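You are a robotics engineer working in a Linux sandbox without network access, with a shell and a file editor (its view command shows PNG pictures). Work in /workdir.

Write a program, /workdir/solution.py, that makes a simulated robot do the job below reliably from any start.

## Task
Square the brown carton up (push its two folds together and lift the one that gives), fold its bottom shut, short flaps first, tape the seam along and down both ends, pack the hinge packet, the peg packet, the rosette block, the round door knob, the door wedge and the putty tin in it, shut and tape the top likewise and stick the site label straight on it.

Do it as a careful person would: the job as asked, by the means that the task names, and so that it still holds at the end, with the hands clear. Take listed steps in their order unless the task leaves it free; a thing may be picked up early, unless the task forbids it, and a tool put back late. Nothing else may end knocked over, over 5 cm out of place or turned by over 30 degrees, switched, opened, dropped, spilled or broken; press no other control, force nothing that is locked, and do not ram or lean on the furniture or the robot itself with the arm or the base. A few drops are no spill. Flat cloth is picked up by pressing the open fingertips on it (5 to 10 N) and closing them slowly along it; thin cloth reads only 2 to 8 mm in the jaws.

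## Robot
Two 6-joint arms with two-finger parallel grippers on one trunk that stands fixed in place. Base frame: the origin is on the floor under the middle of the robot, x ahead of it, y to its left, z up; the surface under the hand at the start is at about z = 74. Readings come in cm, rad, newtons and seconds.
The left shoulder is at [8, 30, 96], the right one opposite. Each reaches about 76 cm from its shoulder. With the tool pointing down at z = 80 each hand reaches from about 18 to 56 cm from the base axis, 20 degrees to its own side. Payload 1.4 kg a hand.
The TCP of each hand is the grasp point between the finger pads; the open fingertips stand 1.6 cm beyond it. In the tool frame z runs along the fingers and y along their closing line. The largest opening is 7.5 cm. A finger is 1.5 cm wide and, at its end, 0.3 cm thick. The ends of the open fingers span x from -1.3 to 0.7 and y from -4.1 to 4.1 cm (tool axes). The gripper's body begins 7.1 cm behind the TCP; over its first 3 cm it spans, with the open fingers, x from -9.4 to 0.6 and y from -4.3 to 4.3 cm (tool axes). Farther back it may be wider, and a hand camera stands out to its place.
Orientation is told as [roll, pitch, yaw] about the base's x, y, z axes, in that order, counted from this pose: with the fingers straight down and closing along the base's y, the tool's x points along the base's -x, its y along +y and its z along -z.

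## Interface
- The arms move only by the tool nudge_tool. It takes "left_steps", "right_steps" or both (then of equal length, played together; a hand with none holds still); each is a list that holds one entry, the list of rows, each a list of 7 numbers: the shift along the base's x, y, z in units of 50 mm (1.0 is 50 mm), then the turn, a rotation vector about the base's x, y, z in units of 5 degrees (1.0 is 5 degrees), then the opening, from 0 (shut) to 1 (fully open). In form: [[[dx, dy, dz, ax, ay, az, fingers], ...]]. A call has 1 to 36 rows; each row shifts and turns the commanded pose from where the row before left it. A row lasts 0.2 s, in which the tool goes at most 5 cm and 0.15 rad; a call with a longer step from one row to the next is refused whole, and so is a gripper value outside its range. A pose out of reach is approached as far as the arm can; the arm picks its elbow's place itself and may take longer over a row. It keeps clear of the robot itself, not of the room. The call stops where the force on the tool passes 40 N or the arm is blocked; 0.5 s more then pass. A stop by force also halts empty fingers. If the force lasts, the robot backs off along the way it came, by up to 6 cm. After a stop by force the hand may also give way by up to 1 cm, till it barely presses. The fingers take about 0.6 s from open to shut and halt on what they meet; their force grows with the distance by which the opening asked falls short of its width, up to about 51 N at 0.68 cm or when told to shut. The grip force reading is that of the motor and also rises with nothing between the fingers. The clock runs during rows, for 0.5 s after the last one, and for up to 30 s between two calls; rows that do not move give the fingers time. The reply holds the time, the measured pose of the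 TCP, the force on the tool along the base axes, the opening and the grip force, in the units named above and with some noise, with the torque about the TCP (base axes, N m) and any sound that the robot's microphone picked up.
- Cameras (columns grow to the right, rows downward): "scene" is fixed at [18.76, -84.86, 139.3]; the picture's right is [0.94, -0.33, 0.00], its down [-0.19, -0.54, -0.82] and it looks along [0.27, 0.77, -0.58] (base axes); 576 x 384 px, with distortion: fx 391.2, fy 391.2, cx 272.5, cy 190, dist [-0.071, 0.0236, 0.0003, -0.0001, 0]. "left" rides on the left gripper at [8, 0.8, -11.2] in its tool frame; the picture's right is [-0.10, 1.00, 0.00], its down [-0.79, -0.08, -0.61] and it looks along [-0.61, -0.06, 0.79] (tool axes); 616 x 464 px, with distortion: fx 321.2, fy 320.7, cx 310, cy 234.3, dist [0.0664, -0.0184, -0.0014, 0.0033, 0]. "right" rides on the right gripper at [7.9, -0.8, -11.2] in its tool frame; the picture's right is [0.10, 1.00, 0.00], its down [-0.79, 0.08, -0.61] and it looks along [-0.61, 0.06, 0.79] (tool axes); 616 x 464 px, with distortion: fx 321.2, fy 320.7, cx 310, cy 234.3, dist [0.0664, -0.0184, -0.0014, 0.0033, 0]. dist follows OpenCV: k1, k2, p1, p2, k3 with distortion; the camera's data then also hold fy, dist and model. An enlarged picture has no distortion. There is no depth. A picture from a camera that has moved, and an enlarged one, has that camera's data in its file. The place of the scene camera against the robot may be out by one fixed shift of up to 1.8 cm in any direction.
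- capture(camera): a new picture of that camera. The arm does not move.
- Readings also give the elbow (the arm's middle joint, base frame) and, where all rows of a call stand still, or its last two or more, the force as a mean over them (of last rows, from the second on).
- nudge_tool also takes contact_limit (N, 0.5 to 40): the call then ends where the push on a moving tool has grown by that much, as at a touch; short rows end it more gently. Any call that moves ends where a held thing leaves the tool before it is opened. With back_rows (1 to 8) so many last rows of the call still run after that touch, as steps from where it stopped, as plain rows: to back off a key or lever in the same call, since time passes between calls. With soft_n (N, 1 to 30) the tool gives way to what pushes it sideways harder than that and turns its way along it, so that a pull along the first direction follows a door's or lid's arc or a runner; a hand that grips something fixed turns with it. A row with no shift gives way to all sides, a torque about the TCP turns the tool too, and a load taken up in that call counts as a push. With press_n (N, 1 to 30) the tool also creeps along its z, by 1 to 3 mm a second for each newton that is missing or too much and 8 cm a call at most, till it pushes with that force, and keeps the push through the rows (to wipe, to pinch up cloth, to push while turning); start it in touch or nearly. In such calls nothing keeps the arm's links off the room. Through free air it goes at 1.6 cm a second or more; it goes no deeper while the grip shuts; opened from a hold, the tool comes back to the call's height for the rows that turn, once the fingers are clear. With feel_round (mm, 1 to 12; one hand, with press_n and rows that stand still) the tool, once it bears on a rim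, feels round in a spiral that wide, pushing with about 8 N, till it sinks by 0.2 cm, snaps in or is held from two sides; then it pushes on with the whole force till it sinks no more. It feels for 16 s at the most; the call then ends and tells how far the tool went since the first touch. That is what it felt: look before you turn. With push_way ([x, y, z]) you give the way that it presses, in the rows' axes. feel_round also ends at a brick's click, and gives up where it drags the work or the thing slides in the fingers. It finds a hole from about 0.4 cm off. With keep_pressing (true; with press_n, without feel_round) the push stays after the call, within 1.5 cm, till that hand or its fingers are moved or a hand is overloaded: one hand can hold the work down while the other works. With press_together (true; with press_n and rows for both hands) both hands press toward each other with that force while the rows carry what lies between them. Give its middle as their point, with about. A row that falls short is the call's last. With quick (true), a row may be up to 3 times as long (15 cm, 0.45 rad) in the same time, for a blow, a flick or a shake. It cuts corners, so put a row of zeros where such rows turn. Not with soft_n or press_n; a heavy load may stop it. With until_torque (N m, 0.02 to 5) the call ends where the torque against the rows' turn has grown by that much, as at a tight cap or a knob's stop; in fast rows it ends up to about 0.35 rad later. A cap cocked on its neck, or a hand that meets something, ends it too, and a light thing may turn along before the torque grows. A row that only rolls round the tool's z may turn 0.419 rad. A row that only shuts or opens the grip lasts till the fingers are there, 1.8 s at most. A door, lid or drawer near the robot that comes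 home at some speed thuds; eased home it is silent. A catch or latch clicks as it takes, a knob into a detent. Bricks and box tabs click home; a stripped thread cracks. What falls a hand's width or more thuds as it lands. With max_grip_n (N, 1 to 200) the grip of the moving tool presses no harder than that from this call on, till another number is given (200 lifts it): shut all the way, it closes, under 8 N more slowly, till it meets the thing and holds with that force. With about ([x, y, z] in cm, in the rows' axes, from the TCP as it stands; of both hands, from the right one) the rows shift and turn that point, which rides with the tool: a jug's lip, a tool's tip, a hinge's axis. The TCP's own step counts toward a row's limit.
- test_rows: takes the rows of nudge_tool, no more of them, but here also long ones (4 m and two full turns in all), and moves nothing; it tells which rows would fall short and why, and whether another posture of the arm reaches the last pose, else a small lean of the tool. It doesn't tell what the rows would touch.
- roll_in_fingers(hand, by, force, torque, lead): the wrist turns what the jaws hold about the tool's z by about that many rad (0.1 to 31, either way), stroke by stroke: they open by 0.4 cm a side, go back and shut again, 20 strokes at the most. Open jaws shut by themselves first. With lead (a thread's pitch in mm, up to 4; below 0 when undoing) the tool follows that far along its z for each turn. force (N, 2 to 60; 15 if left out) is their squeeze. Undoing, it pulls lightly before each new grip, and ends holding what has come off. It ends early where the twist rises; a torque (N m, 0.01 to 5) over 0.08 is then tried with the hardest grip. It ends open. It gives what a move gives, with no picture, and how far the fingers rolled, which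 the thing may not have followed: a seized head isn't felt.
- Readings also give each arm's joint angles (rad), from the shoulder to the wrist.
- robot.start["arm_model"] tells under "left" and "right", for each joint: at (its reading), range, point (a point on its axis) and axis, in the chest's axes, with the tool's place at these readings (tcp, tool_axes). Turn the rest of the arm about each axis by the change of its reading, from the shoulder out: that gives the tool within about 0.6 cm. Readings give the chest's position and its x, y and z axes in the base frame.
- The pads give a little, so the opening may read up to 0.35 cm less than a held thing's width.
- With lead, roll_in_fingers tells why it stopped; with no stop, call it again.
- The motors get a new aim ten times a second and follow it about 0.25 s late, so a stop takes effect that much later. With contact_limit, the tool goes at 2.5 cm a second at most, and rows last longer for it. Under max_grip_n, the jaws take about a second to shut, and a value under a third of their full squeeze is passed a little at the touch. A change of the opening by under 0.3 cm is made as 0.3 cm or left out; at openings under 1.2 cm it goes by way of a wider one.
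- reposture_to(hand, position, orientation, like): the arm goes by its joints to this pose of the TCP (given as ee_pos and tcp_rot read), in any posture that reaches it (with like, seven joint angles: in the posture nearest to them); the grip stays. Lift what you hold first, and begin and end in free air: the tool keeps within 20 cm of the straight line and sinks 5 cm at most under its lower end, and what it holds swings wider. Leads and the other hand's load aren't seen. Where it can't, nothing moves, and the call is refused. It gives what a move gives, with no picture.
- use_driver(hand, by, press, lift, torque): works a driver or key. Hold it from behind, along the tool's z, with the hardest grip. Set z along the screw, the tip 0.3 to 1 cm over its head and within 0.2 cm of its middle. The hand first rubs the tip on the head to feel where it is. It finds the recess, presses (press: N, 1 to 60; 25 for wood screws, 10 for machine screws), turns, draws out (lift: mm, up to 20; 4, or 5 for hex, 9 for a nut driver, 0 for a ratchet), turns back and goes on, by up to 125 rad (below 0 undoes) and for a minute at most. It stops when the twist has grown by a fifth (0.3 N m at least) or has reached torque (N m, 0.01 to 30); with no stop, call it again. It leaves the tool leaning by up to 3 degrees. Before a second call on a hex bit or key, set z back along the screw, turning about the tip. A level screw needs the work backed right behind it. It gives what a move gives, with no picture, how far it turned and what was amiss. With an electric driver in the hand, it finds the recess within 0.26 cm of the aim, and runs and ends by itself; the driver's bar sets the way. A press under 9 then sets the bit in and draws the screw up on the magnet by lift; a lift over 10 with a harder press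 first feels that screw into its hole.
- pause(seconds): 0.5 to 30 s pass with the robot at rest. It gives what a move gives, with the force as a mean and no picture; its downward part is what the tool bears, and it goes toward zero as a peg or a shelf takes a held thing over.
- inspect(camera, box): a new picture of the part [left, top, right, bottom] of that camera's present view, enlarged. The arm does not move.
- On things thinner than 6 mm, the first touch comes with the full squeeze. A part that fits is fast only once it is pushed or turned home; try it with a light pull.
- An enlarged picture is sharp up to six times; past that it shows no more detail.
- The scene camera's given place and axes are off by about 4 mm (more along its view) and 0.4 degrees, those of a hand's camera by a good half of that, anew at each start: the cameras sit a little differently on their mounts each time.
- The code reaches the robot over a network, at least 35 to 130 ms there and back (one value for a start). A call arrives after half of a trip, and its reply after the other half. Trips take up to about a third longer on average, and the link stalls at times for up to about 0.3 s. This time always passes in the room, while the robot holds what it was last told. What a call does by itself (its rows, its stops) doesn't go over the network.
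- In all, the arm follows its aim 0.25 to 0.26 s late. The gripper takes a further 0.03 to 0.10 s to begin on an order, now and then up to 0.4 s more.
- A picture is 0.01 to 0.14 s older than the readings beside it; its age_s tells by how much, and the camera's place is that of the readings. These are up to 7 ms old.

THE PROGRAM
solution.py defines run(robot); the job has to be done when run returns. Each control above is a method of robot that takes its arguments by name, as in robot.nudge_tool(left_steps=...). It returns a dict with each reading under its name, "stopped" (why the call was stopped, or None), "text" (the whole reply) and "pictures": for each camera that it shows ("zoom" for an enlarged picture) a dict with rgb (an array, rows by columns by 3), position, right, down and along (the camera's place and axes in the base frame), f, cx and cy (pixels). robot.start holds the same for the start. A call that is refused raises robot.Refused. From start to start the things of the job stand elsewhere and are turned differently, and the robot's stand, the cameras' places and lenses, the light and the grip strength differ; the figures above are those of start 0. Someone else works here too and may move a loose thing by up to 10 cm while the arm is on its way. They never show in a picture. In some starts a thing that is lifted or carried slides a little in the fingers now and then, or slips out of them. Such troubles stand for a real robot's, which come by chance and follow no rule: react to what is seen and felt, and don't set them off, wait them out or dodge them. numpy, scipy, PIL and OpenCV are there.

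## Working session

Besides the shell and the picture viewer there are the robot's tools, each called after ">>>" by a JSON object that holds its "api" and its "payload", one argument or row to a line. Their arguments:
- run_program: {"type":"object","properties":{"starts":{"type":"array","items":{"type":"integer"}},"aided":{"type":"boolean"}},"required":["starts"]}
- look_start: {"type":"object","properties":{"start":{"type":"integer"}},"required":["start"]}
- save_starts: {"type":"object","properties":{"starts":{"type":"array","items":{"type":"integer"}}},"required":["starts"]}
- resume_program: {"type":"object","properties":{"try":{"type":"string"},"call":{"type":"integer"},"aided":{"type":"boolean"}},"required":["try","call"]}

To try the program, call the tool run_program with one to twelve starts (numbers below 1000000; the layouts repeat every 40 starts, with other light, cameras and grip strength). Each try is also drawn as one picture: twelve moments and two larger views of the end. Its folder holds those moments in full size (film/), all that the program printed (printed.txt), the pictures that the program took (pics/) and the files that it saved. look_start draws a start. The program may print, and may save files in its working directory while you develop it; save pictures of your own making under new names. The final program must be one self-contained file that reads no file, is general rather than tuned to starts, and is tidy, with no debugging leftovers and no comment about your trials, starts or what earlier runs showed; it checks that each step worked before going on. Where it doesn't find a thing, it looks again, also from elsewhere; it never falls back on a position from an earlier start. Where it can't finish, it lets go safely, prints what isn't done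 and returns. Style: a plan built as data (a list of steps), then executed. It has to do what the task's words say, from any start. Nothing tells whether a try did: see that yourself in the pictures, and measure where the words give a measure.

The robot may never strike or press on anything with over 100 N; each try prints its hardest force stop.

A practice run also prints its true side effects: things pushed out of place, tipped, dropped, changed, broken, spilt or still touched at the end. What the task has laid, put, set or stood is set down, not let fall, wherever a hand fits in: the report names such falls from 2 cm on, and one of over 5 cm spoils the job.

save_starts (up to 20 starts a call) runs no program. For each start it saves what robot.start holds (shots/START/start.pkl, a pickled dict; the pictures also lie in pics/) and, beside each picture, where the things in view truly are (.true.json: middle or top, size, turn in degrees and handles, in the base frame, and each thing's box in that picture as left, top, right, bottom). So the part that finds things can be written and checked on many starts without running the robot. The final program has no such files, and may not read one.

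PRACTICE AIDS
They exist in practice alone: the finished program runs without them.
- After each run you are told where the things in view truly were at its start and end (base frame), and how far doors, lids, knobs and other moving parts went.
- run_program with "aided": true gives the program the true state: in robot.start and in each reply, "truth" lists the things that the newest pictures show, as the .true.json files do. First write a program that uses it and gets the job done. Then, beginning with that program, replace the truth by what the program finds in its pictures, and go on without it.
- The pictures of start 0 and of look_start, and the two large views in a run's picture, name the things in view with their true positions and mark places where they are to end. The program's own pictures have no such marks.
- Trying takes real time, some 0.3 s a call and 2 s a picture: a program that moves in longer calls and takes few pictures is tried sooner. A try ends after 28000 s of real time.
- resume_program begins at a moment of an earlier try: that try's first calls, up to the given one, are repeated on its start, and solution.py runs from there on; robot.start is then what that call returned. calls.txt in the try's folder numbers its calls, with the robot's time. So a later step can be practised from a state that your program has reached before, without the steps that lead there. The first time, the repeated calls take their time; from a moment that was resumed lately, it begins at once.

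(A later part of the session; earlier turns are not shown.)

```bash
cd /workdir; cat src/e_carton.py src/f_turn.py
```

```text
# ---------------------------------------------------------------- making up the carton

def reach(hand, poses):
    return min(joints(hand, *pose[:2])[1] for pose in poses)


def first_in_reach(hand, options, poses_of):
    """The first option whose poses are well within reach, or else the best one."""
    return max(options, key=lambda option: min(0.15, reach(hand, poses_of(option))))


def squaring_place(bot):
    """Where the flat carton leaves the right hand room beside the feeder and the left one room before the robot."""
    flat = bot.things['carton']
    least = max(45.0, bot.known['edges'][0] + 16.7 + 7 * sin(max(flat.yaw, 0)))
    return vec(max(flat.place[0], least), min(flat.place[1], max(1.0, bot.things['feeder'].centre[1] + 39)), TABLE)


def shove_right(bot):
    """Two left fingertips push the flat carton by its left fold, on a curve that takes out some of its turn."""
    def plan():
        flat, blocks = bot.things['carton'], blocks_of(bot, 'carton')
        fold = flat.place + (LONG + SHORT + 1.3) * flat.axes[:, 1] + 0.3 * Z

        def merit(option):
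            p, R = option
            return min(0.3, *(room(body('left', joints('left', p + up * Z, R)[0], 6), blocks) for up in (0, 2, 4))) + \
                10 * min(0.1, reach('left', [(p + 5 * Z, R)]))

        tools = [turn(Z, flat.yaw) @ turn(X, roll) @ rpy(0, 0, -90) for roll in (-20, -12, -5)]
        p, R = max(((tip(fold + aside * flat.axes[:, 2], R), R) for aside in (0, 1, -1) for R in tools), key=merit)
        return dict(left=(p + 5 * Z, R, 0.8)), flat, p, R

    _, flat, p, R = approach(bot, 'carton', plan)
    bot.go('left', (p,), step=1.2, settle=2)
    way, place, yaw = [], flat.place, flat.yaw
    while place[1] > squaring_place(bot)[1] + 0.5:
        place, yaw = place - turn(Z, yaw) @ Y, yaw - np.clip(yaw, -0.8, 0.8)
        F = turn(Z, yaw - flat.yaw)
        way.append((place + F @ (p - 0.7 * flat.axes[:, 1] - flat.place), F @ R))
    show(bot, 'low', ['left']); bot.look('right')
    bot.go('left', *way, step=1, settle=1)
    show(bot, 'far', ['left']); bot.look('right'); spy(bot, 'far')
    bot.go('left', (bot.left.aim[0] + Y + 5 * Z,))
    bot.things['carton'] = flat.but(place=place, yaw=yaw)


def shove_ahead(bot):
    """A left fingertip pushes the flat carton away from the robot by the middle of its near edge."""
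    def plan():
        flat = bot.things['carton']
        R = turn(Z, flat.yaw) @ turn(Y, -8) @ rpy(0, 0, -90)
        p = tip(flat.place + (WALL + FLAP + 1.5) * flat.axes[:, 2] + 0.4 * Z, R)
        return dict(left=(p + 5 * Z, R, 1)), flat, p

    _, flat, p = approach(bot, 'carton', plan)
    ahead, distance = -flat.axes[:, 2], squaring_place(bot)[0] - flat.place[0]
    bot.go('left', (None, None, 0), (p,), step=1.2, settle=2)
    show(bot, 'low', ['left'])
    bot.go('left', (p + (distance + 1.2) * ahead,), step=1, settle=1)
    show(bot, 'far', ['left']); bot.look('right'); spy(bot, 'far')
    bot.go('left', (p + distance * ahead + 5 * Z,), step=2)
    bot.things['carton'] = flat.but(place=flat.place + distance * ahead)


def bring_carton(bot):
    """Slides the flat carton to where both hands have room to work on it."""
    for _ in range(7):
        ahead, right = np.abs(squaring_place(bot) - bot.things['carton'].place)[:2]
        if ahead < 1.2 and right < 3.8:
            return
        (shove_ahead if right < 3 else shove_right)(bot)
        find(bot, 'carton')
    raise Trouble('the flat carton is out of the way of the hands')


def prong(flat, angle, R, depth, push=0.0, down=0.0):
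    """The pose at which the lower of the open right fingers bears the right fold, raised by an angle."""
    right = -flat.axes[:, 1]
    up, out = right * cos(angle) + Z * sin(angle), right * sin(angle) - Z * cos(angle)
    hinge = flat.place + (LONG + SHORT * sin(flat.skew)) * right + CARD * Z
    corner = hinge + CARD * out + 2 * SHORT * up + 2 * flat.axes[:, 2]
    slope = max(angle, 60)
    return tip(corner - depth * (right * cos(slope) + Z * sin(slope)) + 2.5 * R[:, 1], R), R, 5 / 7.5, -push * right - down * Z


def on_ledge(flat, lean, out, z):
    """The pose of the shut left fingers at the ledge where the lower long flap of the flat carton stands out."""
    R = turn(Z, flat.yaw) @ turn(Y, -lean) @ rpy(0, 0, -90)
    p = flat.place - (1.5 + SHORT * sin(flat.skew)) * flat.axes[:, 1] + (WALL + FLAP + 0.15 + out) * flat.axes[:, 2]
    return tip(level(p, z), R), R


def press_ledge(bot, flat):
    """From a touch of the table: goes in just over the lower flap till it meets the upper one, presses down and leans back."""
    def stage(lean, out, z, push=NONE):
        return *on_ledge(flat, lean, out, table + z), 0, push

    table, height = bot.left.tips()[2], 0.68
    for _ in range(4):
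        bot.go('left', stage(18, 1.3, 0.8), stage(18, 0.9, height), step=0.5, settle=2)
        bot.go('left', stage(18, -0.7, height), step=0.5)
        note('ledge', table - TABLE, bot.left.tips()[2] - table)
        bot.go('left', stage(18, -0.7, 0.35, -5 * Z), step=0.3)
        sunk = bot.left.tips()[2] - table
        note('pressed', sunk)
        if 0.08 < sunk < 0.55:
            return bot.go('left', stage(33, -0.8, 0.4, -10 * Z - 2 * flat.axes[:, 2]), turn_step=0.07)
        height -= np.sign(sunk - 0.3) * 0.17
        bot.go('left', stage(18, -0.3, 1.6), stage(18, 1.3, 1.6), step=0.8)
    raise Trouble('the fingertip does not find the edge of the lower flap')


def square_up(bot):
    """Pushes the right fold of the flat carton toward the left one, lifts it and bends the walls past square.

    A left fingertip holds the other side down, by the ledge where the lower long flap stands out.
    """
    def plan():
        flat = bot.things['carton']
        right, start = -flat.axes[:, 1], 90 + flat.skew
        forks = [turn(Z, flat.yaw) @ turn(X, 30) @ rpy(0, pitch) for pitch in range(-12, -56, -6)]
        RR = first_in_reach('right', forks, lambda R: [prong(flat, angle, R, 2.2) for angle in (40, 90, 139)])
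        fold = prong(flat, start, RR, 0.2 + start / 20)[0]
        return dict(left=(*on_ledge(flat, 18, 1.3, TABLE + 6), 1), right=(fold + 1.5 * right + 6 * Z, RR, 1)), flat, fold

    hover, flat, fold = approach(bot, 'carton', plan)
    right, start, R = -flat.axes[:, 1], 90 + flat.skew, hover['right'][1]
    beside, touch = fold + 1.5 * right, (None, None, None, -3 * Z)
    bot.move([(*hover['left'][:2], 0), on_ledge(flat, 18, 1.3, TABLE + 1)], [(*hover['right'][:2], 5 / 7.5), (beside + Z,)], step=1.2, settle=1)
    bot.move([on_ledge(flat, 18, 1.3, TABLE), touch], [(beside - 0.3 * Z,), touch], step=0.4, rest=1)
    low = (bot.right.pose()[0][2] - fold[2] + 0.15) * Z
    note('low', low[2], np.degrees(np.arcsin(R[0, 2])))
    press_ledge(bot, flat)
    bot.go('right', (beside + low, None, None, NONE), (fold + low,), (None, None, None, -4 * right), step=0.6)
    note('at fold', bot.right.pose()[0] - fold - low)
    rising = [prong(flat, angle, R, 0.2 + angle / 20, 4.5 - angle / 25) for angle in line(start, 40, 5)]
    bot.go('right', *[(p + low, *rest) for p, *rest in rising], step=0.8)
    spy(bot, '40')
    bot.go('right', *[prong(flat, angle, R, 2.2, 2.5) for angle in (55, 72, 90)], step=1.5)
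    spy(bot, '90')
    bot.go('right', *[prong(flat, angle, R, 2.2, 2, down) for angle, down in ((105, 1), (120, 2), (132, 4), (139, 5))], step=1.5, rest=2)
    spy(bot, '139')
    bot.go('right', *[prong(flat, angle, R, 2.2) for angle in (125, 110, 95, 80)], step=1)
    p = prong(flat, 72, R, 1.2)[0]
    bot.move([(None, None, None, NONE), on_ledge(flat, 33, 1.5, TABLE + 3.5), on_ledge(flat, 33, 2, TABLE + 12)],
             [(p,), (p + 3 * right + 5 * Z,)], step=2)
    bot.things['carton'] = flat.but(place=flat.place + (SHORT * sin(flat.skew) + 1.5) * right, skew=-10.0)
    require(find(bot, 'carton', 'skew').skew > -30, 'the carton has not stayed open')


def pinch(bot, *hands):
    """Shuts the fingers on a flap; where they halt early, they get a second and a third go."""
    for _ in range(3):
        bot.move(**{h: [(None, None, 0)] for h in hands}, rest=2)
        loose = [h for h in hands if bot.arm[h].opening > 0.6]
        if not loose:
            break
        note('loose', bot.left.opening, bot.right.opening)
        bot.move(**{h: [(None, None, min(1, bot.arm[h].opening / 7.5 + 0.15))] for h in loose}, rest=1)
    require(all(0.1 < bot.arm[h].opening < 1.2 for h in hands), 'a flap is not in the fingers')


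def stand_up(bot):
    """Takes the lying carton by the flap of its roof, swings it upright clear of the table and stands it at the work place."""
    box, place = bot.things['carton'], bot.known['work place']
    up, along, toward = box.axes.T
    depth = WALL + 0.35 if box.lower[0] > 45 else WALL + FLAP + 0.15
    start = box.centre + (SHORT + 0.1) * (up * cos(box.skew) + along * sin(box.skew)) + 10.9 * toward
    end = place + (SHORT + 0.1) * turn(Z, box.skew) @ X

    def poses(hand, bearing):
        def stage(angle, lift):
            share = max(0, angle - 20) / 70
            F = turn(Z, box.yaw * (1 - share)) @ turn(Y, max(angle, 20))
            height = TABLE + (10.9 + depth) * sin(angle) + (start[2] - TABLE) * cos(angle) + lift
            p = level((start - 1.5 * toward) * (1 - share) + end * share, height)
            return p + 4 * side * F @ Y, frame(F @ vec(cos(bearing), -side * sin(bearing), 0), side * F @ Z)

        side = SIDE[hand]
        at, (p, R) = (start + 4 * side * along, stage(0, 0)[1]), stage(90, -0.3)
        return dict(hover=[(at[0] + 4.8 * toward, at[1])], at=[at, (at[0] + 2 * Z, at[1]), stage(16, 1.2)],
                    swing=[stage(angle, 2.5) for angle in (26, 45, 60, 75, 90)], down=[(p, R)],
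                    away=[(p + vec(-0.7, 2 * side, 5), turn(Y, -20) @ R), (p + vec(-10, 16 * side, 7), turn(Y, -25) @ R)])

    def merit(option):
        hand, way = option[0], poses(*option)
        free = min(clearance(bot, hand, pose, 5, blocks_of(bot, 'carton'), -1) for pose in way['hover'] + way['at'])
        return min(0.12, reach(hand, sum(way.values(), []))) + 0.1 * min(0.8, free) - abs(option[1] - 50) / 5000

    hand, bearing = max(((h, bearing) for h in HANDS for bearing in (40, 50, 60)), key=merit)
    way = poses(hand, bearing)
    note('grip', hand, bearing, merit((hand, bearing)))
    travel(bot, **{hand: (*way['hover'][0], 0.7)})
    bot.go(hand, way['at'][0], step=2)
    spy(bot, 'at')
    bot.go(hand, (*way['at'][1], 0.45), way['at'][2], step=1, rest=1)
    pinch(bot, hand)
    spy(bot, 'pinch')
    bot.arm[hand].hold('carton')
    bot.go(hand, *way['swing'], step=2, rest=2)
    spy(bot, 'hang')
    bot.go(hand, *way['down'], step=0.8, settle=1)
    spy(bot, 'down')
    bot.arm[hand].hold(None)
    bot.go(hand, (None, None, 0.8), rest=3)
    bot.go(hand, *way['away'], step=1.5)
    bot.things['carton'] = box.but(place=place, yaw=0.0, pitch=0.0)
    find(bot, 'carton', 'skew')


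def true_up(bot):
    """Pinches both short flaps, racks the walls past square and back, and breaks the creases of these flaps."""
    box, place = bot.things['carton'], bot.known['work place']
    height = box.centre[2] + 10.6

    def grip(hand, place, yaw, skew, up=0.0):
        return level(place + turn(Z, yaw) @ Y * LONG * SIDE[hand], height + up), rpy(0, -33, yaw + skew)

    def bent(hand, roll):
        (p, R), F = grip(hand, place, 0, 0), turn(X, roll)
        crease = level(p, box.centre[2] + WALL - 0.2)
        return crease + F @ (p - crease), F @ R

    travel(bot, **{h: (*grip(h, box.place, box.yaw, box.skew, 6), 1) for h in HANDS})
    bot.both(lambda h: [grip(h, box.place, box.yaw, box.skew)], step=2.5)
    pinch(bot, *HANDS)
    bot.both(lambda h: [grip(h, place, -15, 45)])
    spy(bot, 'racked')
    bot.both(lambda h: [(*grip(h, place, 0, 0), 0, -2.5 * Z)], settle=0)
    for side in (1, -1):
        bot.both(lambda h: [bent(h, side * angle * (1 if SIDE[h] == side else 0.7)) for angle in (14, 28, 40, 20, 0)], step=1.5)
        spy(bot, 'creased')
    bot.both(lambda h: [(None, None, 0.6, NONE)], rest=2)
    bot.both(lambda h: [grip(h, place, 0, 0, 6)])
    bot.things['carton'] = box.but(place=place, yaw=0.0, skew=0.0, upper=(15, 15, 0, 0))
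    require(abs(find(bot, 'carton', 'skew').skew) < 9, 'the carton is not square')


def fold_short_flaps(bot, depth, hold):
    """Folds both short flaps at once, far enough past shut that they spring back to lie level."""
    box = bot.things['carton']

    def stage(hand, angle, push=0.0, away=0.0):
        out = box.axes[:, 1] * SIDE[hand]
        R = end_on(out, np.interp(angle, [0, 90, 130, 160], [50, 45, 35, 12]))
        face = out * cos(angle) + Z * sin(angle)
        p = box.centre + out * (LONG + 0.15 + away) + Z * (WALL - 0.2) + 6.2 * (Z * cos(angle) - out * sin(angle))
        return tip(p, R), R, 1, -push * face

    travel(bot, **{h: stage(h, 0, away=3)[:3] for h in HANDS})
    bot.both(lambda h: [stage(h, angle, 5.5 * min(1, angle / 45)) for angle in np.linspace(10, depth, 10)], step=1.5)
    bot.wait(hold)
    spy(bot, 'over')
    bot.both(lambda h: [stage(h, angle) for angle in (130, 110, 90, 70, 45)], step=1.5)
    leaning = box.upper[2:] * bot.known.pop('jammed', False)
    bot.things['carton'] = box.but(upper=(88, 88, *leaning))
    require(min(find(bot, 'carton', 'skew', 'short flaps').upper[:2]) > 60, 'the short flaps have sprung back')
    bot.things['carton'], bot.known['taped'] = bot.things['carton'].but(upper=(90, 90, *leaning)), False


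def fold_long_flaps(bot):
    """Bends both long flaps by their ends. The right fingers come to lie on the near flap, which frees the left hand
    to straddle the seam and hold both flaps shut."""
    box = bot.things['carton']
    goal = box.but(place=taping_place(bot), yaw=0.0, skew=0.0, upper=[90] * 4)
    shift = goal.place + 1.2 * X - box.place

    def stage(hand, angle, opening, push=0.0, share=1.0, back=0.0, up=0.0, roll=None, tilt=0.0):
        F = turn(Z, box.yaw + (goal.yaw - box.yaw) * share)
        out, side = F @ Y * SIDE[hand], -F @ X * SIDE[hand]
        lean, end, radius = {'left': (72, 9.8, 5.6), 'right': (60, 8.5, 6.0)}[hand]
        face = side * cos(angle) + Z * sin(angle)
        R = turn(np.cross(side, Z), angle if roll is None else roll) @ end_on(out, lean + tilt)
        R = turn(Z, SIDE[hand] * max(0, -SIDE[hand] * heading(F @ X) - 3)) @ R
        p = box.centre + shift * share + Z * (WALL + 0.15) + side * SHORT + out * (end + back)
        p = p + (radius + up) * (Z * cos(angle) - side * sin(angle)) + CARD / 2 * face
        return tip(p, R), R, opening / 7.5, -push * face

    def straddle(angle, push=0.0, up=0.0):
        half, R = np.interp(angle, [66, 90], [3.75, 2.7]), turn(Y, np.interp(angle, [62, 80], [-7, 0])) @ end_on(Y, 40)
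        p = goal.centre + vec(0, 8.5, WALL + CARD + (SHORT + 0.1 - half) * cos(angle) / sin(angle) + up)
        return tip(p, R), R, half / 3.75, -push * Z

    start = dict(zip(HANDS, np.clip(box.upper[2:], 0, 38)))
    travel(bot, **{h: stage(h, angle, 6, share=0, back=4, up=2 - angle / 19, roll=max(angle, 15 * (h == 'right')))[:3]
                   for h, angle in start.items()})
    bot.both(lambda h: [stage(h, start[h], 6, share=0)], settle=1)
    pinch(bot, *HANDS)
    bot.things['carton'] = goal.but(upper=(90, 90, 45, 45))
    spy(bot, 'pinch')
    bot.both(lambda h: [stage(h, max(angle, start[h]), 0, push, share) for angle, push, share in
                        ((0, 0, 0.4), (12, 4, 0.5), (24, 6, 0.6), (36, 6, 0.8), (48, 5, 1))], step=1.5)
    spy(bot, '48')
    if max(bot.left.opening, bot.right.opening) > 0.75:
        bot.things['carton'], bot.known['jammed'] = goal.but(upper=(82, 82, 12, 12)), True
        raise Trouble('a short flap stands in the way of the long ones')
    bot.go('left', stage('left', 58, 0, 7, roll=56), stage('left', 68, 0, 8, roll=58), step=1.5)
    spy(bot, 'near')
    bot.go('right', stage('right', 56, 0, 7), stage('right', 63, 0, 10), step=1.5)
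    spy(bot, 'trap')
    bot.move([stage('left', 63, 1.0, roll=56), stage('left', 63, 1.0, back=3, roll=50, tilt=2)], [stage('right', 63, 0, 13)], step=1.2)
    spy(bot, 'out')
    bot.go('left', stage('left', 35, 3, back=3, up=4, roll=15, tilt=-15), straddle(60, up=4.8), step=3)
    bot.go('left', straddle(60, up=1.2), straddle(62, 6), straddle(66, 15), step=1)
    spy(bot, 'straddle'); note('   height', bot.left.tips() - goal.centre - (WALL + CARD) * Z, bot.right.opening)
    require(bot.left.tips()[2] > goal.centre[2] + WALL + CARD + 0.2, 'the fingers have missed a long flap')
    bot.go('right', stage('right', 63, 0.9, 2), stage('right', 63, 0.9, back=4.5), stage('right', 50, 0.9, back=6, up=3, tilt=-8), step=1.5)
    spy(bot, 'right out')
    bot.go('left', straddle(73, 15), straddle(81, 16), straddle(90, 19), step=1)
    bot.things['carton'] = goal
    looks = (watch(bot, 'carton', ['right'], aside) for aside in (0, 25, -25))
    require(any(refit(bot, 'carton', views, ['skew'], least=0.05) for views in looks), 'the long flaps are not shut')


# ---------------------------------------------------------------- turning the carton

def swivel(bot, half, lever, first, degrees, place):
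    """Turns the shut carton on the table: two fingers push opposite walls, each near one end of its wall."""
    box = bot.things['carton']
    top = box.centre[2] + WALL + CARD

    def stage(hand, share, push=0.0, away=0.0, up=0.0):
        out = turn(Z, first + degrees * share) @ X * SIDE[hand]
        edge = box.place + (place - box.place) * share + out * (half + CARD / 2 + away)
        edge = level(edge + np.cross(Z, out) * lever * np.sign(degrees), top + up)
        offset = edge - vec(6, 30 * SIDE[hand], top)
        R = rpy(0, -np.clip(2 * (norm(offset) - 37), 15, 35) - 1.5 * up, heading(offset))
        return against(edge, -out, R, 2.5), R, 0, -push * out

    travel(bot, **{h: stage(h, 0, away=1.6, up=5)[:3] for h in HANDS})
    bot.both(lambda h: [stage(h, 0, away=1.6), stage(h, 0)], step=2)
    count = int(abs(degrees) / 10) + 4
    bot.both(lambda h: [stage(h, share, 1.5) for share in line(0, 1, count + 1)[1:]], step=1.5, rest=1)
    spy(bot, 'swivel')
    bot.both(lambda h: [stage(h, 1, away=1.5), stage(h, 1, away=2, up=5)], step=2)
    bot.things['carton'] = box.but(place=place, yaw=box.yaw + degrees)
    find(bot, 'carton')


def swap_ends(bot):
    """From now on the carton counts as straight when it has been turned end for end."""
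    bot.things['carton'] = bot.things['carton'].but(yaw=bot.things['carton'].yaw - 180)


def set_straight(bot):
    """Turns and slides the shut carton till it stands straight at the taping place."""
    place = taping_place(bot)
    for _ in range(5):
        box = bot.things['carton']
        if abs(box.yaw) < 11 and norm(box.place - place) < 4:
            return
        if box.yaw < -100:
            swivel(bot, SHORT, 8, box.yaw + 180, -80 - box.yaw, place)
        else:
            swivel(bot, LONG, 5.5, box.yaw + 90, -box.yaw, place)
    raise Trouble('the carton does not come to stand straight')


def lay_over(bot):
    """Lays the carton on its far wall. Two fingertips nip it by the near edges of its end walls and lift it,
    so that it swings round between them till its open end faces the robot."""
    box = bot.things['carton']
    goal = box.but(place=vec(max(43, bot.known['work place'][0] - 1), -1, TABLE), yaw=0.0, pitch=90.0)
    nip = vec(-6.8, 0, -1.3)
    start, end = (at.centre + at.axes @ nip for at in (box, goal))

    def stage(hand, share, height, push=0.0, away=0.0):
        F = turn(Z, box.yaw * (1 - share))
        out, ahead = F @ Y * SIDE[hand], F @ turn(Y, 35 + 35 * share) @ X
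        R = frame(ahead * cos(40) - out * sin(40), SIDE[hand] * (ahead * sin(40) + out * cos(40)))
        return tip(level(start + (end - start) * share, height) + out * (LONG + CARD + 0.25 + away), R), R, 0, -push * out

    travel(bot, **{h: stage(h, 0, start[2] + 2, away=3)[:3] for h in HANDS})
    bot.both(lambda h: [stage(h, 0, start[2], away=0.8)], settle=2)
    bot.both(lambda h: [stage(h, 0, start[2]), stage(h, 0, start[2], 7.5)], step=0.6)
    spy(bot, 'nip', HANDS)
    bot.both(lambda h: [stage(h, 0.5, TABLE + 18, 7.5)], step=1)
    spy(bot, 'half', HANDS)
    bot.both(lambda h: [stage(h, 1, TABLE + 21, 7.5)], step=0.5, rest=6)
    spy(bot, 'hang', HANDS)
    bot.both(lambda h: [stage(h, 1, end[2] - 0.5, 7.5), stage(h, 1, end[2] - 0.5), stage(h, 1, end[2], away=1.5)], step=0.6)
    bot.both(lambda h: [stage(h, 1, end[2] + 4, away=3)])
    bot.things['carton'] = goal.but(pitch=-90.0, skew=-box.skew, upper=box.lower, lower=[90] * 4)
    find(bot, 'carton')
```

```bash
cd /workdir; cat dev/ed.py dev/d.sh dev/s.sh dev/l.sh; wc -l dev/aid.py dev/truth.py dev/dry.py dev/off.py; cat dev/aid.py; cat tmp/pk.py
```

```text
def sub(f,*pairs):
    f='/workdir/'+f if '/' in f else '/workdir/src/'+f; s=open(f).read()
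    for a,b in zip(pairs[::2],pairs[1::2]):
        assert s.count(a)==1,(f,a,s.count(a)); s=s.replace(a,b)
    open(f,'w').write(s)
def redo(f,name,text):
    """replace a top-level def"""
    import re
    f='/workdir/'+f if '/' in f else '/workdir/src/'+f; s=open(f).read(); m=re.search(r'^(def|class) '+name+r'\b.*?(?=^\S|\Z)',s,re.S|re.M); assert m,name
    tail=s[m.end():]; open(f,'w').write(s[:m.start()]+text.strip('\n')+('\n\n\n' if tail else '\n')+tail)
#!/bin/bash
cd /workdir; (python3 dev/dry.py dev/x2.py ${1:-0 1 2 3 4 5 6 7 8} > tmp/d1.txt 2>&1 & python3 dev/dry.py dev/x2.py ${2:-9 11 12 13 14 15 16 17 18} > tmp/d2.txt 2>&1; wait); cat tmp/d1.txt tmp/d2.txt | grep -E "^ +[0-9]+ |FAILED|Error" | cut -c1-170 | uniq | sort -k2,2 -s | awk '{c[$2]++; if (c[$2]<=18) print}' | head -${N:-70}
#!/bin/bash
cd /workdir/runs; n=${1:-$(ls | tail -1 | cut -c1-3)}; for d in ${n}_*; do echo "$d $(grep '^==' $d/log.txt | tail -1) $(grep -h 'FAILED\|ALL DONE' $d/log.txt | sed "s,Trouble,,; s,| *require:[0-9]* <,<,; s,:[0-9]*,,g" | cut -c1-150)"; done
#!/bin/bash
# dev/l.sh [run number] [from pattern] : logs of the last run
cd /workdir/runs; n=${1:-$(ls | tail -1 | cut -c1-3)}; for d in ${n}_*; do echo "#### $d"; if [ -n "$2" ]; then sed -n "/$2/,\$p" $d/log.txt; else cat $d/log.txt; fi | grep -v '^   !! t=[0-9]* heard: rip || *$' | cut -c1-${W:-230}; done
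  110 dev/aid.py
   87 dev/truth.py
   72 dev/dry.py
   53 dev/off.py
  322 total


# ================================================================ DEV ONLY
import builtins, resource, copy, glob, pickle, time, traceback
np.set_printoptions(precision=2, suppress=True, linewidth=170, legacy='1.25')
DRY = globals().get('DRY', False)
LOG = open('log.txt', 'w'); LAG = open('lag.txt', 'w')
import sys, types
SOL = sys.modules['sol'] = types.ModuleType('sol')
for _c in (Thing, Carton, Label): _c.__module__ = 'sol'; setattr(SOL, _c.__name__, _c)
def note(*a):
    builtins.print(*[round(float(v), 2) if isinstance(v, (float, np.floating)) else v for v in a], file=LOG, flush=True)
class Proxy:
    def __init__(s, robot):
        s.robot, s.start, s.Refused = robot, robot.start, robot.Refused
        s.truth, s.fresh, s.calls, s.last, s.t, s.reply = {}, {}, 0, 0, robot.start['t'], robot.start
        s.take(robot.start)
    def take(s, r):
        if r.get('truth'):
            s.fresh = {t['name']: t for t in r['truth']}; s.truth.update(s.fresh)
        if 'left_ee_pos' in r:
            s.t, s.last, s.reply = r['t'], s.calls, r
            odd = [l for l in r['text'].split('\n') if l and not l.startswith(('t:', 'left_', 'right_', 'chest', 'stops so far', 'left joints allow', 'right joints allow'))]
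            if odd: note('   !! t=%.0f' % s.t, ' | '.join(odd)[:240], '||', r['stopped'] or '')
        return r
    def __getattr__(s, name):
        def call(**k):
            try: r = getattr(s.robot, name)(**k)
            except s.Refused as e: note('   !! REFUSED', name, str(e)[:200]); raise
            s.calls += 1
            return s.take(r)
        return call
VIEWS = []
class DevBot(Bot):
    def look(b, camera):
        v = Bot.look(b, camera)
        v.truth, v.t, v.tag, v.sum = b.robot.fresh, b.robot.t, b.known.get('tag'), int(v.rgb.sum())
        VIEWS.append(v)
        if 'survey' not in b.known and len(VIEWS) > 22: VIEWS[:-30] = [o if isinstance(o, dict) else light(o) for o in VIEWS[:-30]]
        for old in VIEWS[22:-8]: getattr(old, 'maps', {}).clear()
        return v
    def send(b, goals):
        b.goal = {h: g[-1] for h, g in goals.items()}
        return Bot.send(b, goals)
    def take(b, reply):
        Bot.take(b, reply)
        for h, (p, R, _) in getattr(b, 'goal', {}).items() if not DRY else ():
            a = b.arm[h]; d, r = norm(p - a.read_at[0]), np.degrees(norm(rotvec(R @ a.read_at[1].T)))
            if d > 2.5 or r > 6 or reply['stopped']: builtins.print(b.robot.calls, f"t={reply['t']:.1f}", b.known.get('tag'), h, f'dp={d:.1f} dR={r:.1f}', np.degrees(joints(h, p, R)[0] - joints(h, *a.read_at)[0]).round(1), np.degrees(joints(h, p, R)[0]).round(), reply[h + '_contact_force'], (reply['stopped'] or '')[:60], file=LAG, flush=True)
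        return reply
    def solve(b, hand, p, R, opening):
        if DRY: DRY(b, hand, p, R, opening)
        return Bot.solve(b, hand, p, R, opening) if not DRY else joints(hand, p, R)[0]
def show(b, tag='', hands=HANDS):
    if DRY: return
    for h in hands:
        a = b.arm[h]; p, R = a.pose(); r = b.robot.reply
        note(f"[{tag}] t={b.robot.t:.0f} {h[0]} p={p.round(1)} dp={(p - a.aim[0]).round(1)} dR={np.degrees(rotvec(R @ a.aim[1].T)).round(0)} P={a.felt().round(1)} op={a.opening} q={np.degrees(a.angles()).round().astype(int)} lag={np.degrees(joints(h, *a.sent)[0] + a.offset - a.angles()).round().astype(int)}")
def light(v):
    if isinstance(v, dict): return v
    w = copy.copy(v); w.rgb = w.free = w.maps = None; w.shape = v.rgb.shape if v.rgb is not None else v.shape
    return w.__dict__
class Stop(BaseException): pass
def dev_play(robot, plan, attempts=3):
    global ATTEMPTS, recover
    ATTEMPTS = attempts
    P = Proxy(robot); b = DevBot(P); first = [0]; snaps = {}
    if P.t > .2:
        found = [(abs(t - P.t) + sum(norm(v['at'][h] - b.arm[h].read_at[0]) for h in HANDS), -i, t, f)
                 for i, f in enumerate(sorted(glob.glob('/workdir/runs/*/index.pkl'))) for t, v in pickle.load(open(f, 'rb')).items()]
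        gap, _, t, f = min(found); S = pickle.load(open(f.replace('index', 'state'), 'rb'))[t]
        note('resumed', f, t, gap, S['name'])
        for h in HANDS: b.arm[h].__dict__.update(S['arms'][h])
        b.known, first[0], P.calls, P.truth = S['known'], S['k'] + 1, S['call'], {**S['truth'], **P.truth}
        b.things, b.lost = S['things'], S.get('lost', {})
        first[0] = globals().get('FIRST', first[0]); b.known['mend'] = S['name'].startswith('FAILED')
    def snap(k, name):
        known = {n: v for n, v in b.known.items() if n not in ('survey', 'last views')}
        snaps[P.t] = copy.deepcopy(dict(at={h: b.arm[h].read_at[0] for h in HANDS}, arms={h: b.arm[h].__dict__ for h in HANDS}, known=known, things=b.things, lost=b.lost, k=k, name=name, call=P.last, truth=P.truth))
    def wrap_step(k, step, k0):
        def action(b, *args):
            b.known['tag'] = step.__name__; t0 = time.process_time(); first[0] = 0
            try: step(b, *args)
            except Exception as e:
                note('FAILED in', k, step.__name__, 't=%.0f call=%d' % (P.t, P.last), repr(e), '' if isinstance(e, Trouble) else traceback.format_exc()[-600:], '|', ' < '.join(f'{f.name}:{f.lineno}' for f in traceback.extract_tb(e.__traceback__)[:0:-1]))
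                if DRY: builtins.print('FAILED in', step.__name__, traceback.format_exc()[-700:] if not isinstance(e, Trouble) else e); raise Stop
                snap(k0[0] - 1, 'FAILED ' + step.__name__); show(b, 'fail'); P.capture(camera='scene')
                if not isinstance(e, (Trouble, P.Refused)) or P.t > globals().get('LIMIT', 3000): raise Stop
                raise
            note(f'== {k} {step.__name__} t={P.t:.1f} call={P.last} cpu={time.process_time() - t0:.0f} mb={resource.getrusage(0).ru_maxrss // 1024}')
            if DRY: DRY(b, None, step.__name__)
            elif k >= 0: snap(k, step.__name__)
        return action
    k, k0, plain = 0, [0], recover; recover = wrap_step(-1, plain, k0)
    try:
        for aim, steps in plan:
            k0[0] = k; wrapped = [((lambda b, c=c, i=k + i: i >= first[0] and c(b)), wrap_step(k + i, a, k0), *args) for i, (c, a, *args) in enumerate(steps)]
            k += len(steps)
            if k <= first[0]: continue
            if b.known.pop('mend', False): wrapped.insert(0, (lambda b, once=[1]: once and once.pop(), recover))
            trouble = carry_out(b, aim, wrapped)
            if trouble:
                note('GAVE UP', aim, repr(trouble))
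                if not isinstance(trouble, Doubt): break
        else: wrap_step(k, let_go, k0)(b); note('ALL DONE')
    except (Stop, Trouble): pass
    recover = plain
    if not DRY:
        pickle.dump(snaps, open('state.pkl', 'wb')); pickle.dump({t: dict(at=v['at']) for t, v in snaps.items()}, open('index.pkl', 'wb'))
        pickle.dump(dict(views=[light(v) for v in VIEWS], truth=P.truth, offset={h: b.arm[h].offset for h in HANDS}), open('views.pkl', 'wb'))
import re,sys,glob,numpy as np
num=lambda s:[float(x) for x in re.findall(r'-?\d+\.?\d*',s)]
for f in sorted(sum([glob.glob(f'runs/{r}_start*/log.txt') for r in sys.argv[1:]],[])):
    L=open(f).read().split('\n'); out=[]; last=None; inpack=False; est=None
    for i,l in enumerate(L):
        m=re.match(r'\s+seen xy=\[(.*?)\].*\| err \[(.*?)\]',l)
        if m: last=np.array(num(m[2])); pos=np.array(num(m[1]))
        if l.startswith('== 27'): out.append('ref %4.1f %4.1f'%tuple(last)); est=pos; true=pos-last
        m=re.match(r'\s+<in> t=\d+ (\w+)\s.*err \[(.*?)\]',l)
        if m and est is not None:
            est=(est+pos)/2 if '107' in f or '108' in f else pos
            t=np.array(num(re.search(r'xy=\[(.*?)\]',L[i+1])[1])) if 'xy=' in L[i+1] else true
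            e=np.array(num(m[2]))
            out.append(f"{m[1][:3]} f{last[1]:4.1f} p{e[1]:4.1f}" + (' M' if np.linalg.norm(t-true)>.4 else '')); true=t
        if '<over>' in l and est is not None: out.append(re.search(r'up=\[\s*\d+\s+\d+',l)[0]); break
    if out: print(f[5:-8].ljust(12),' | '.join(out))
```

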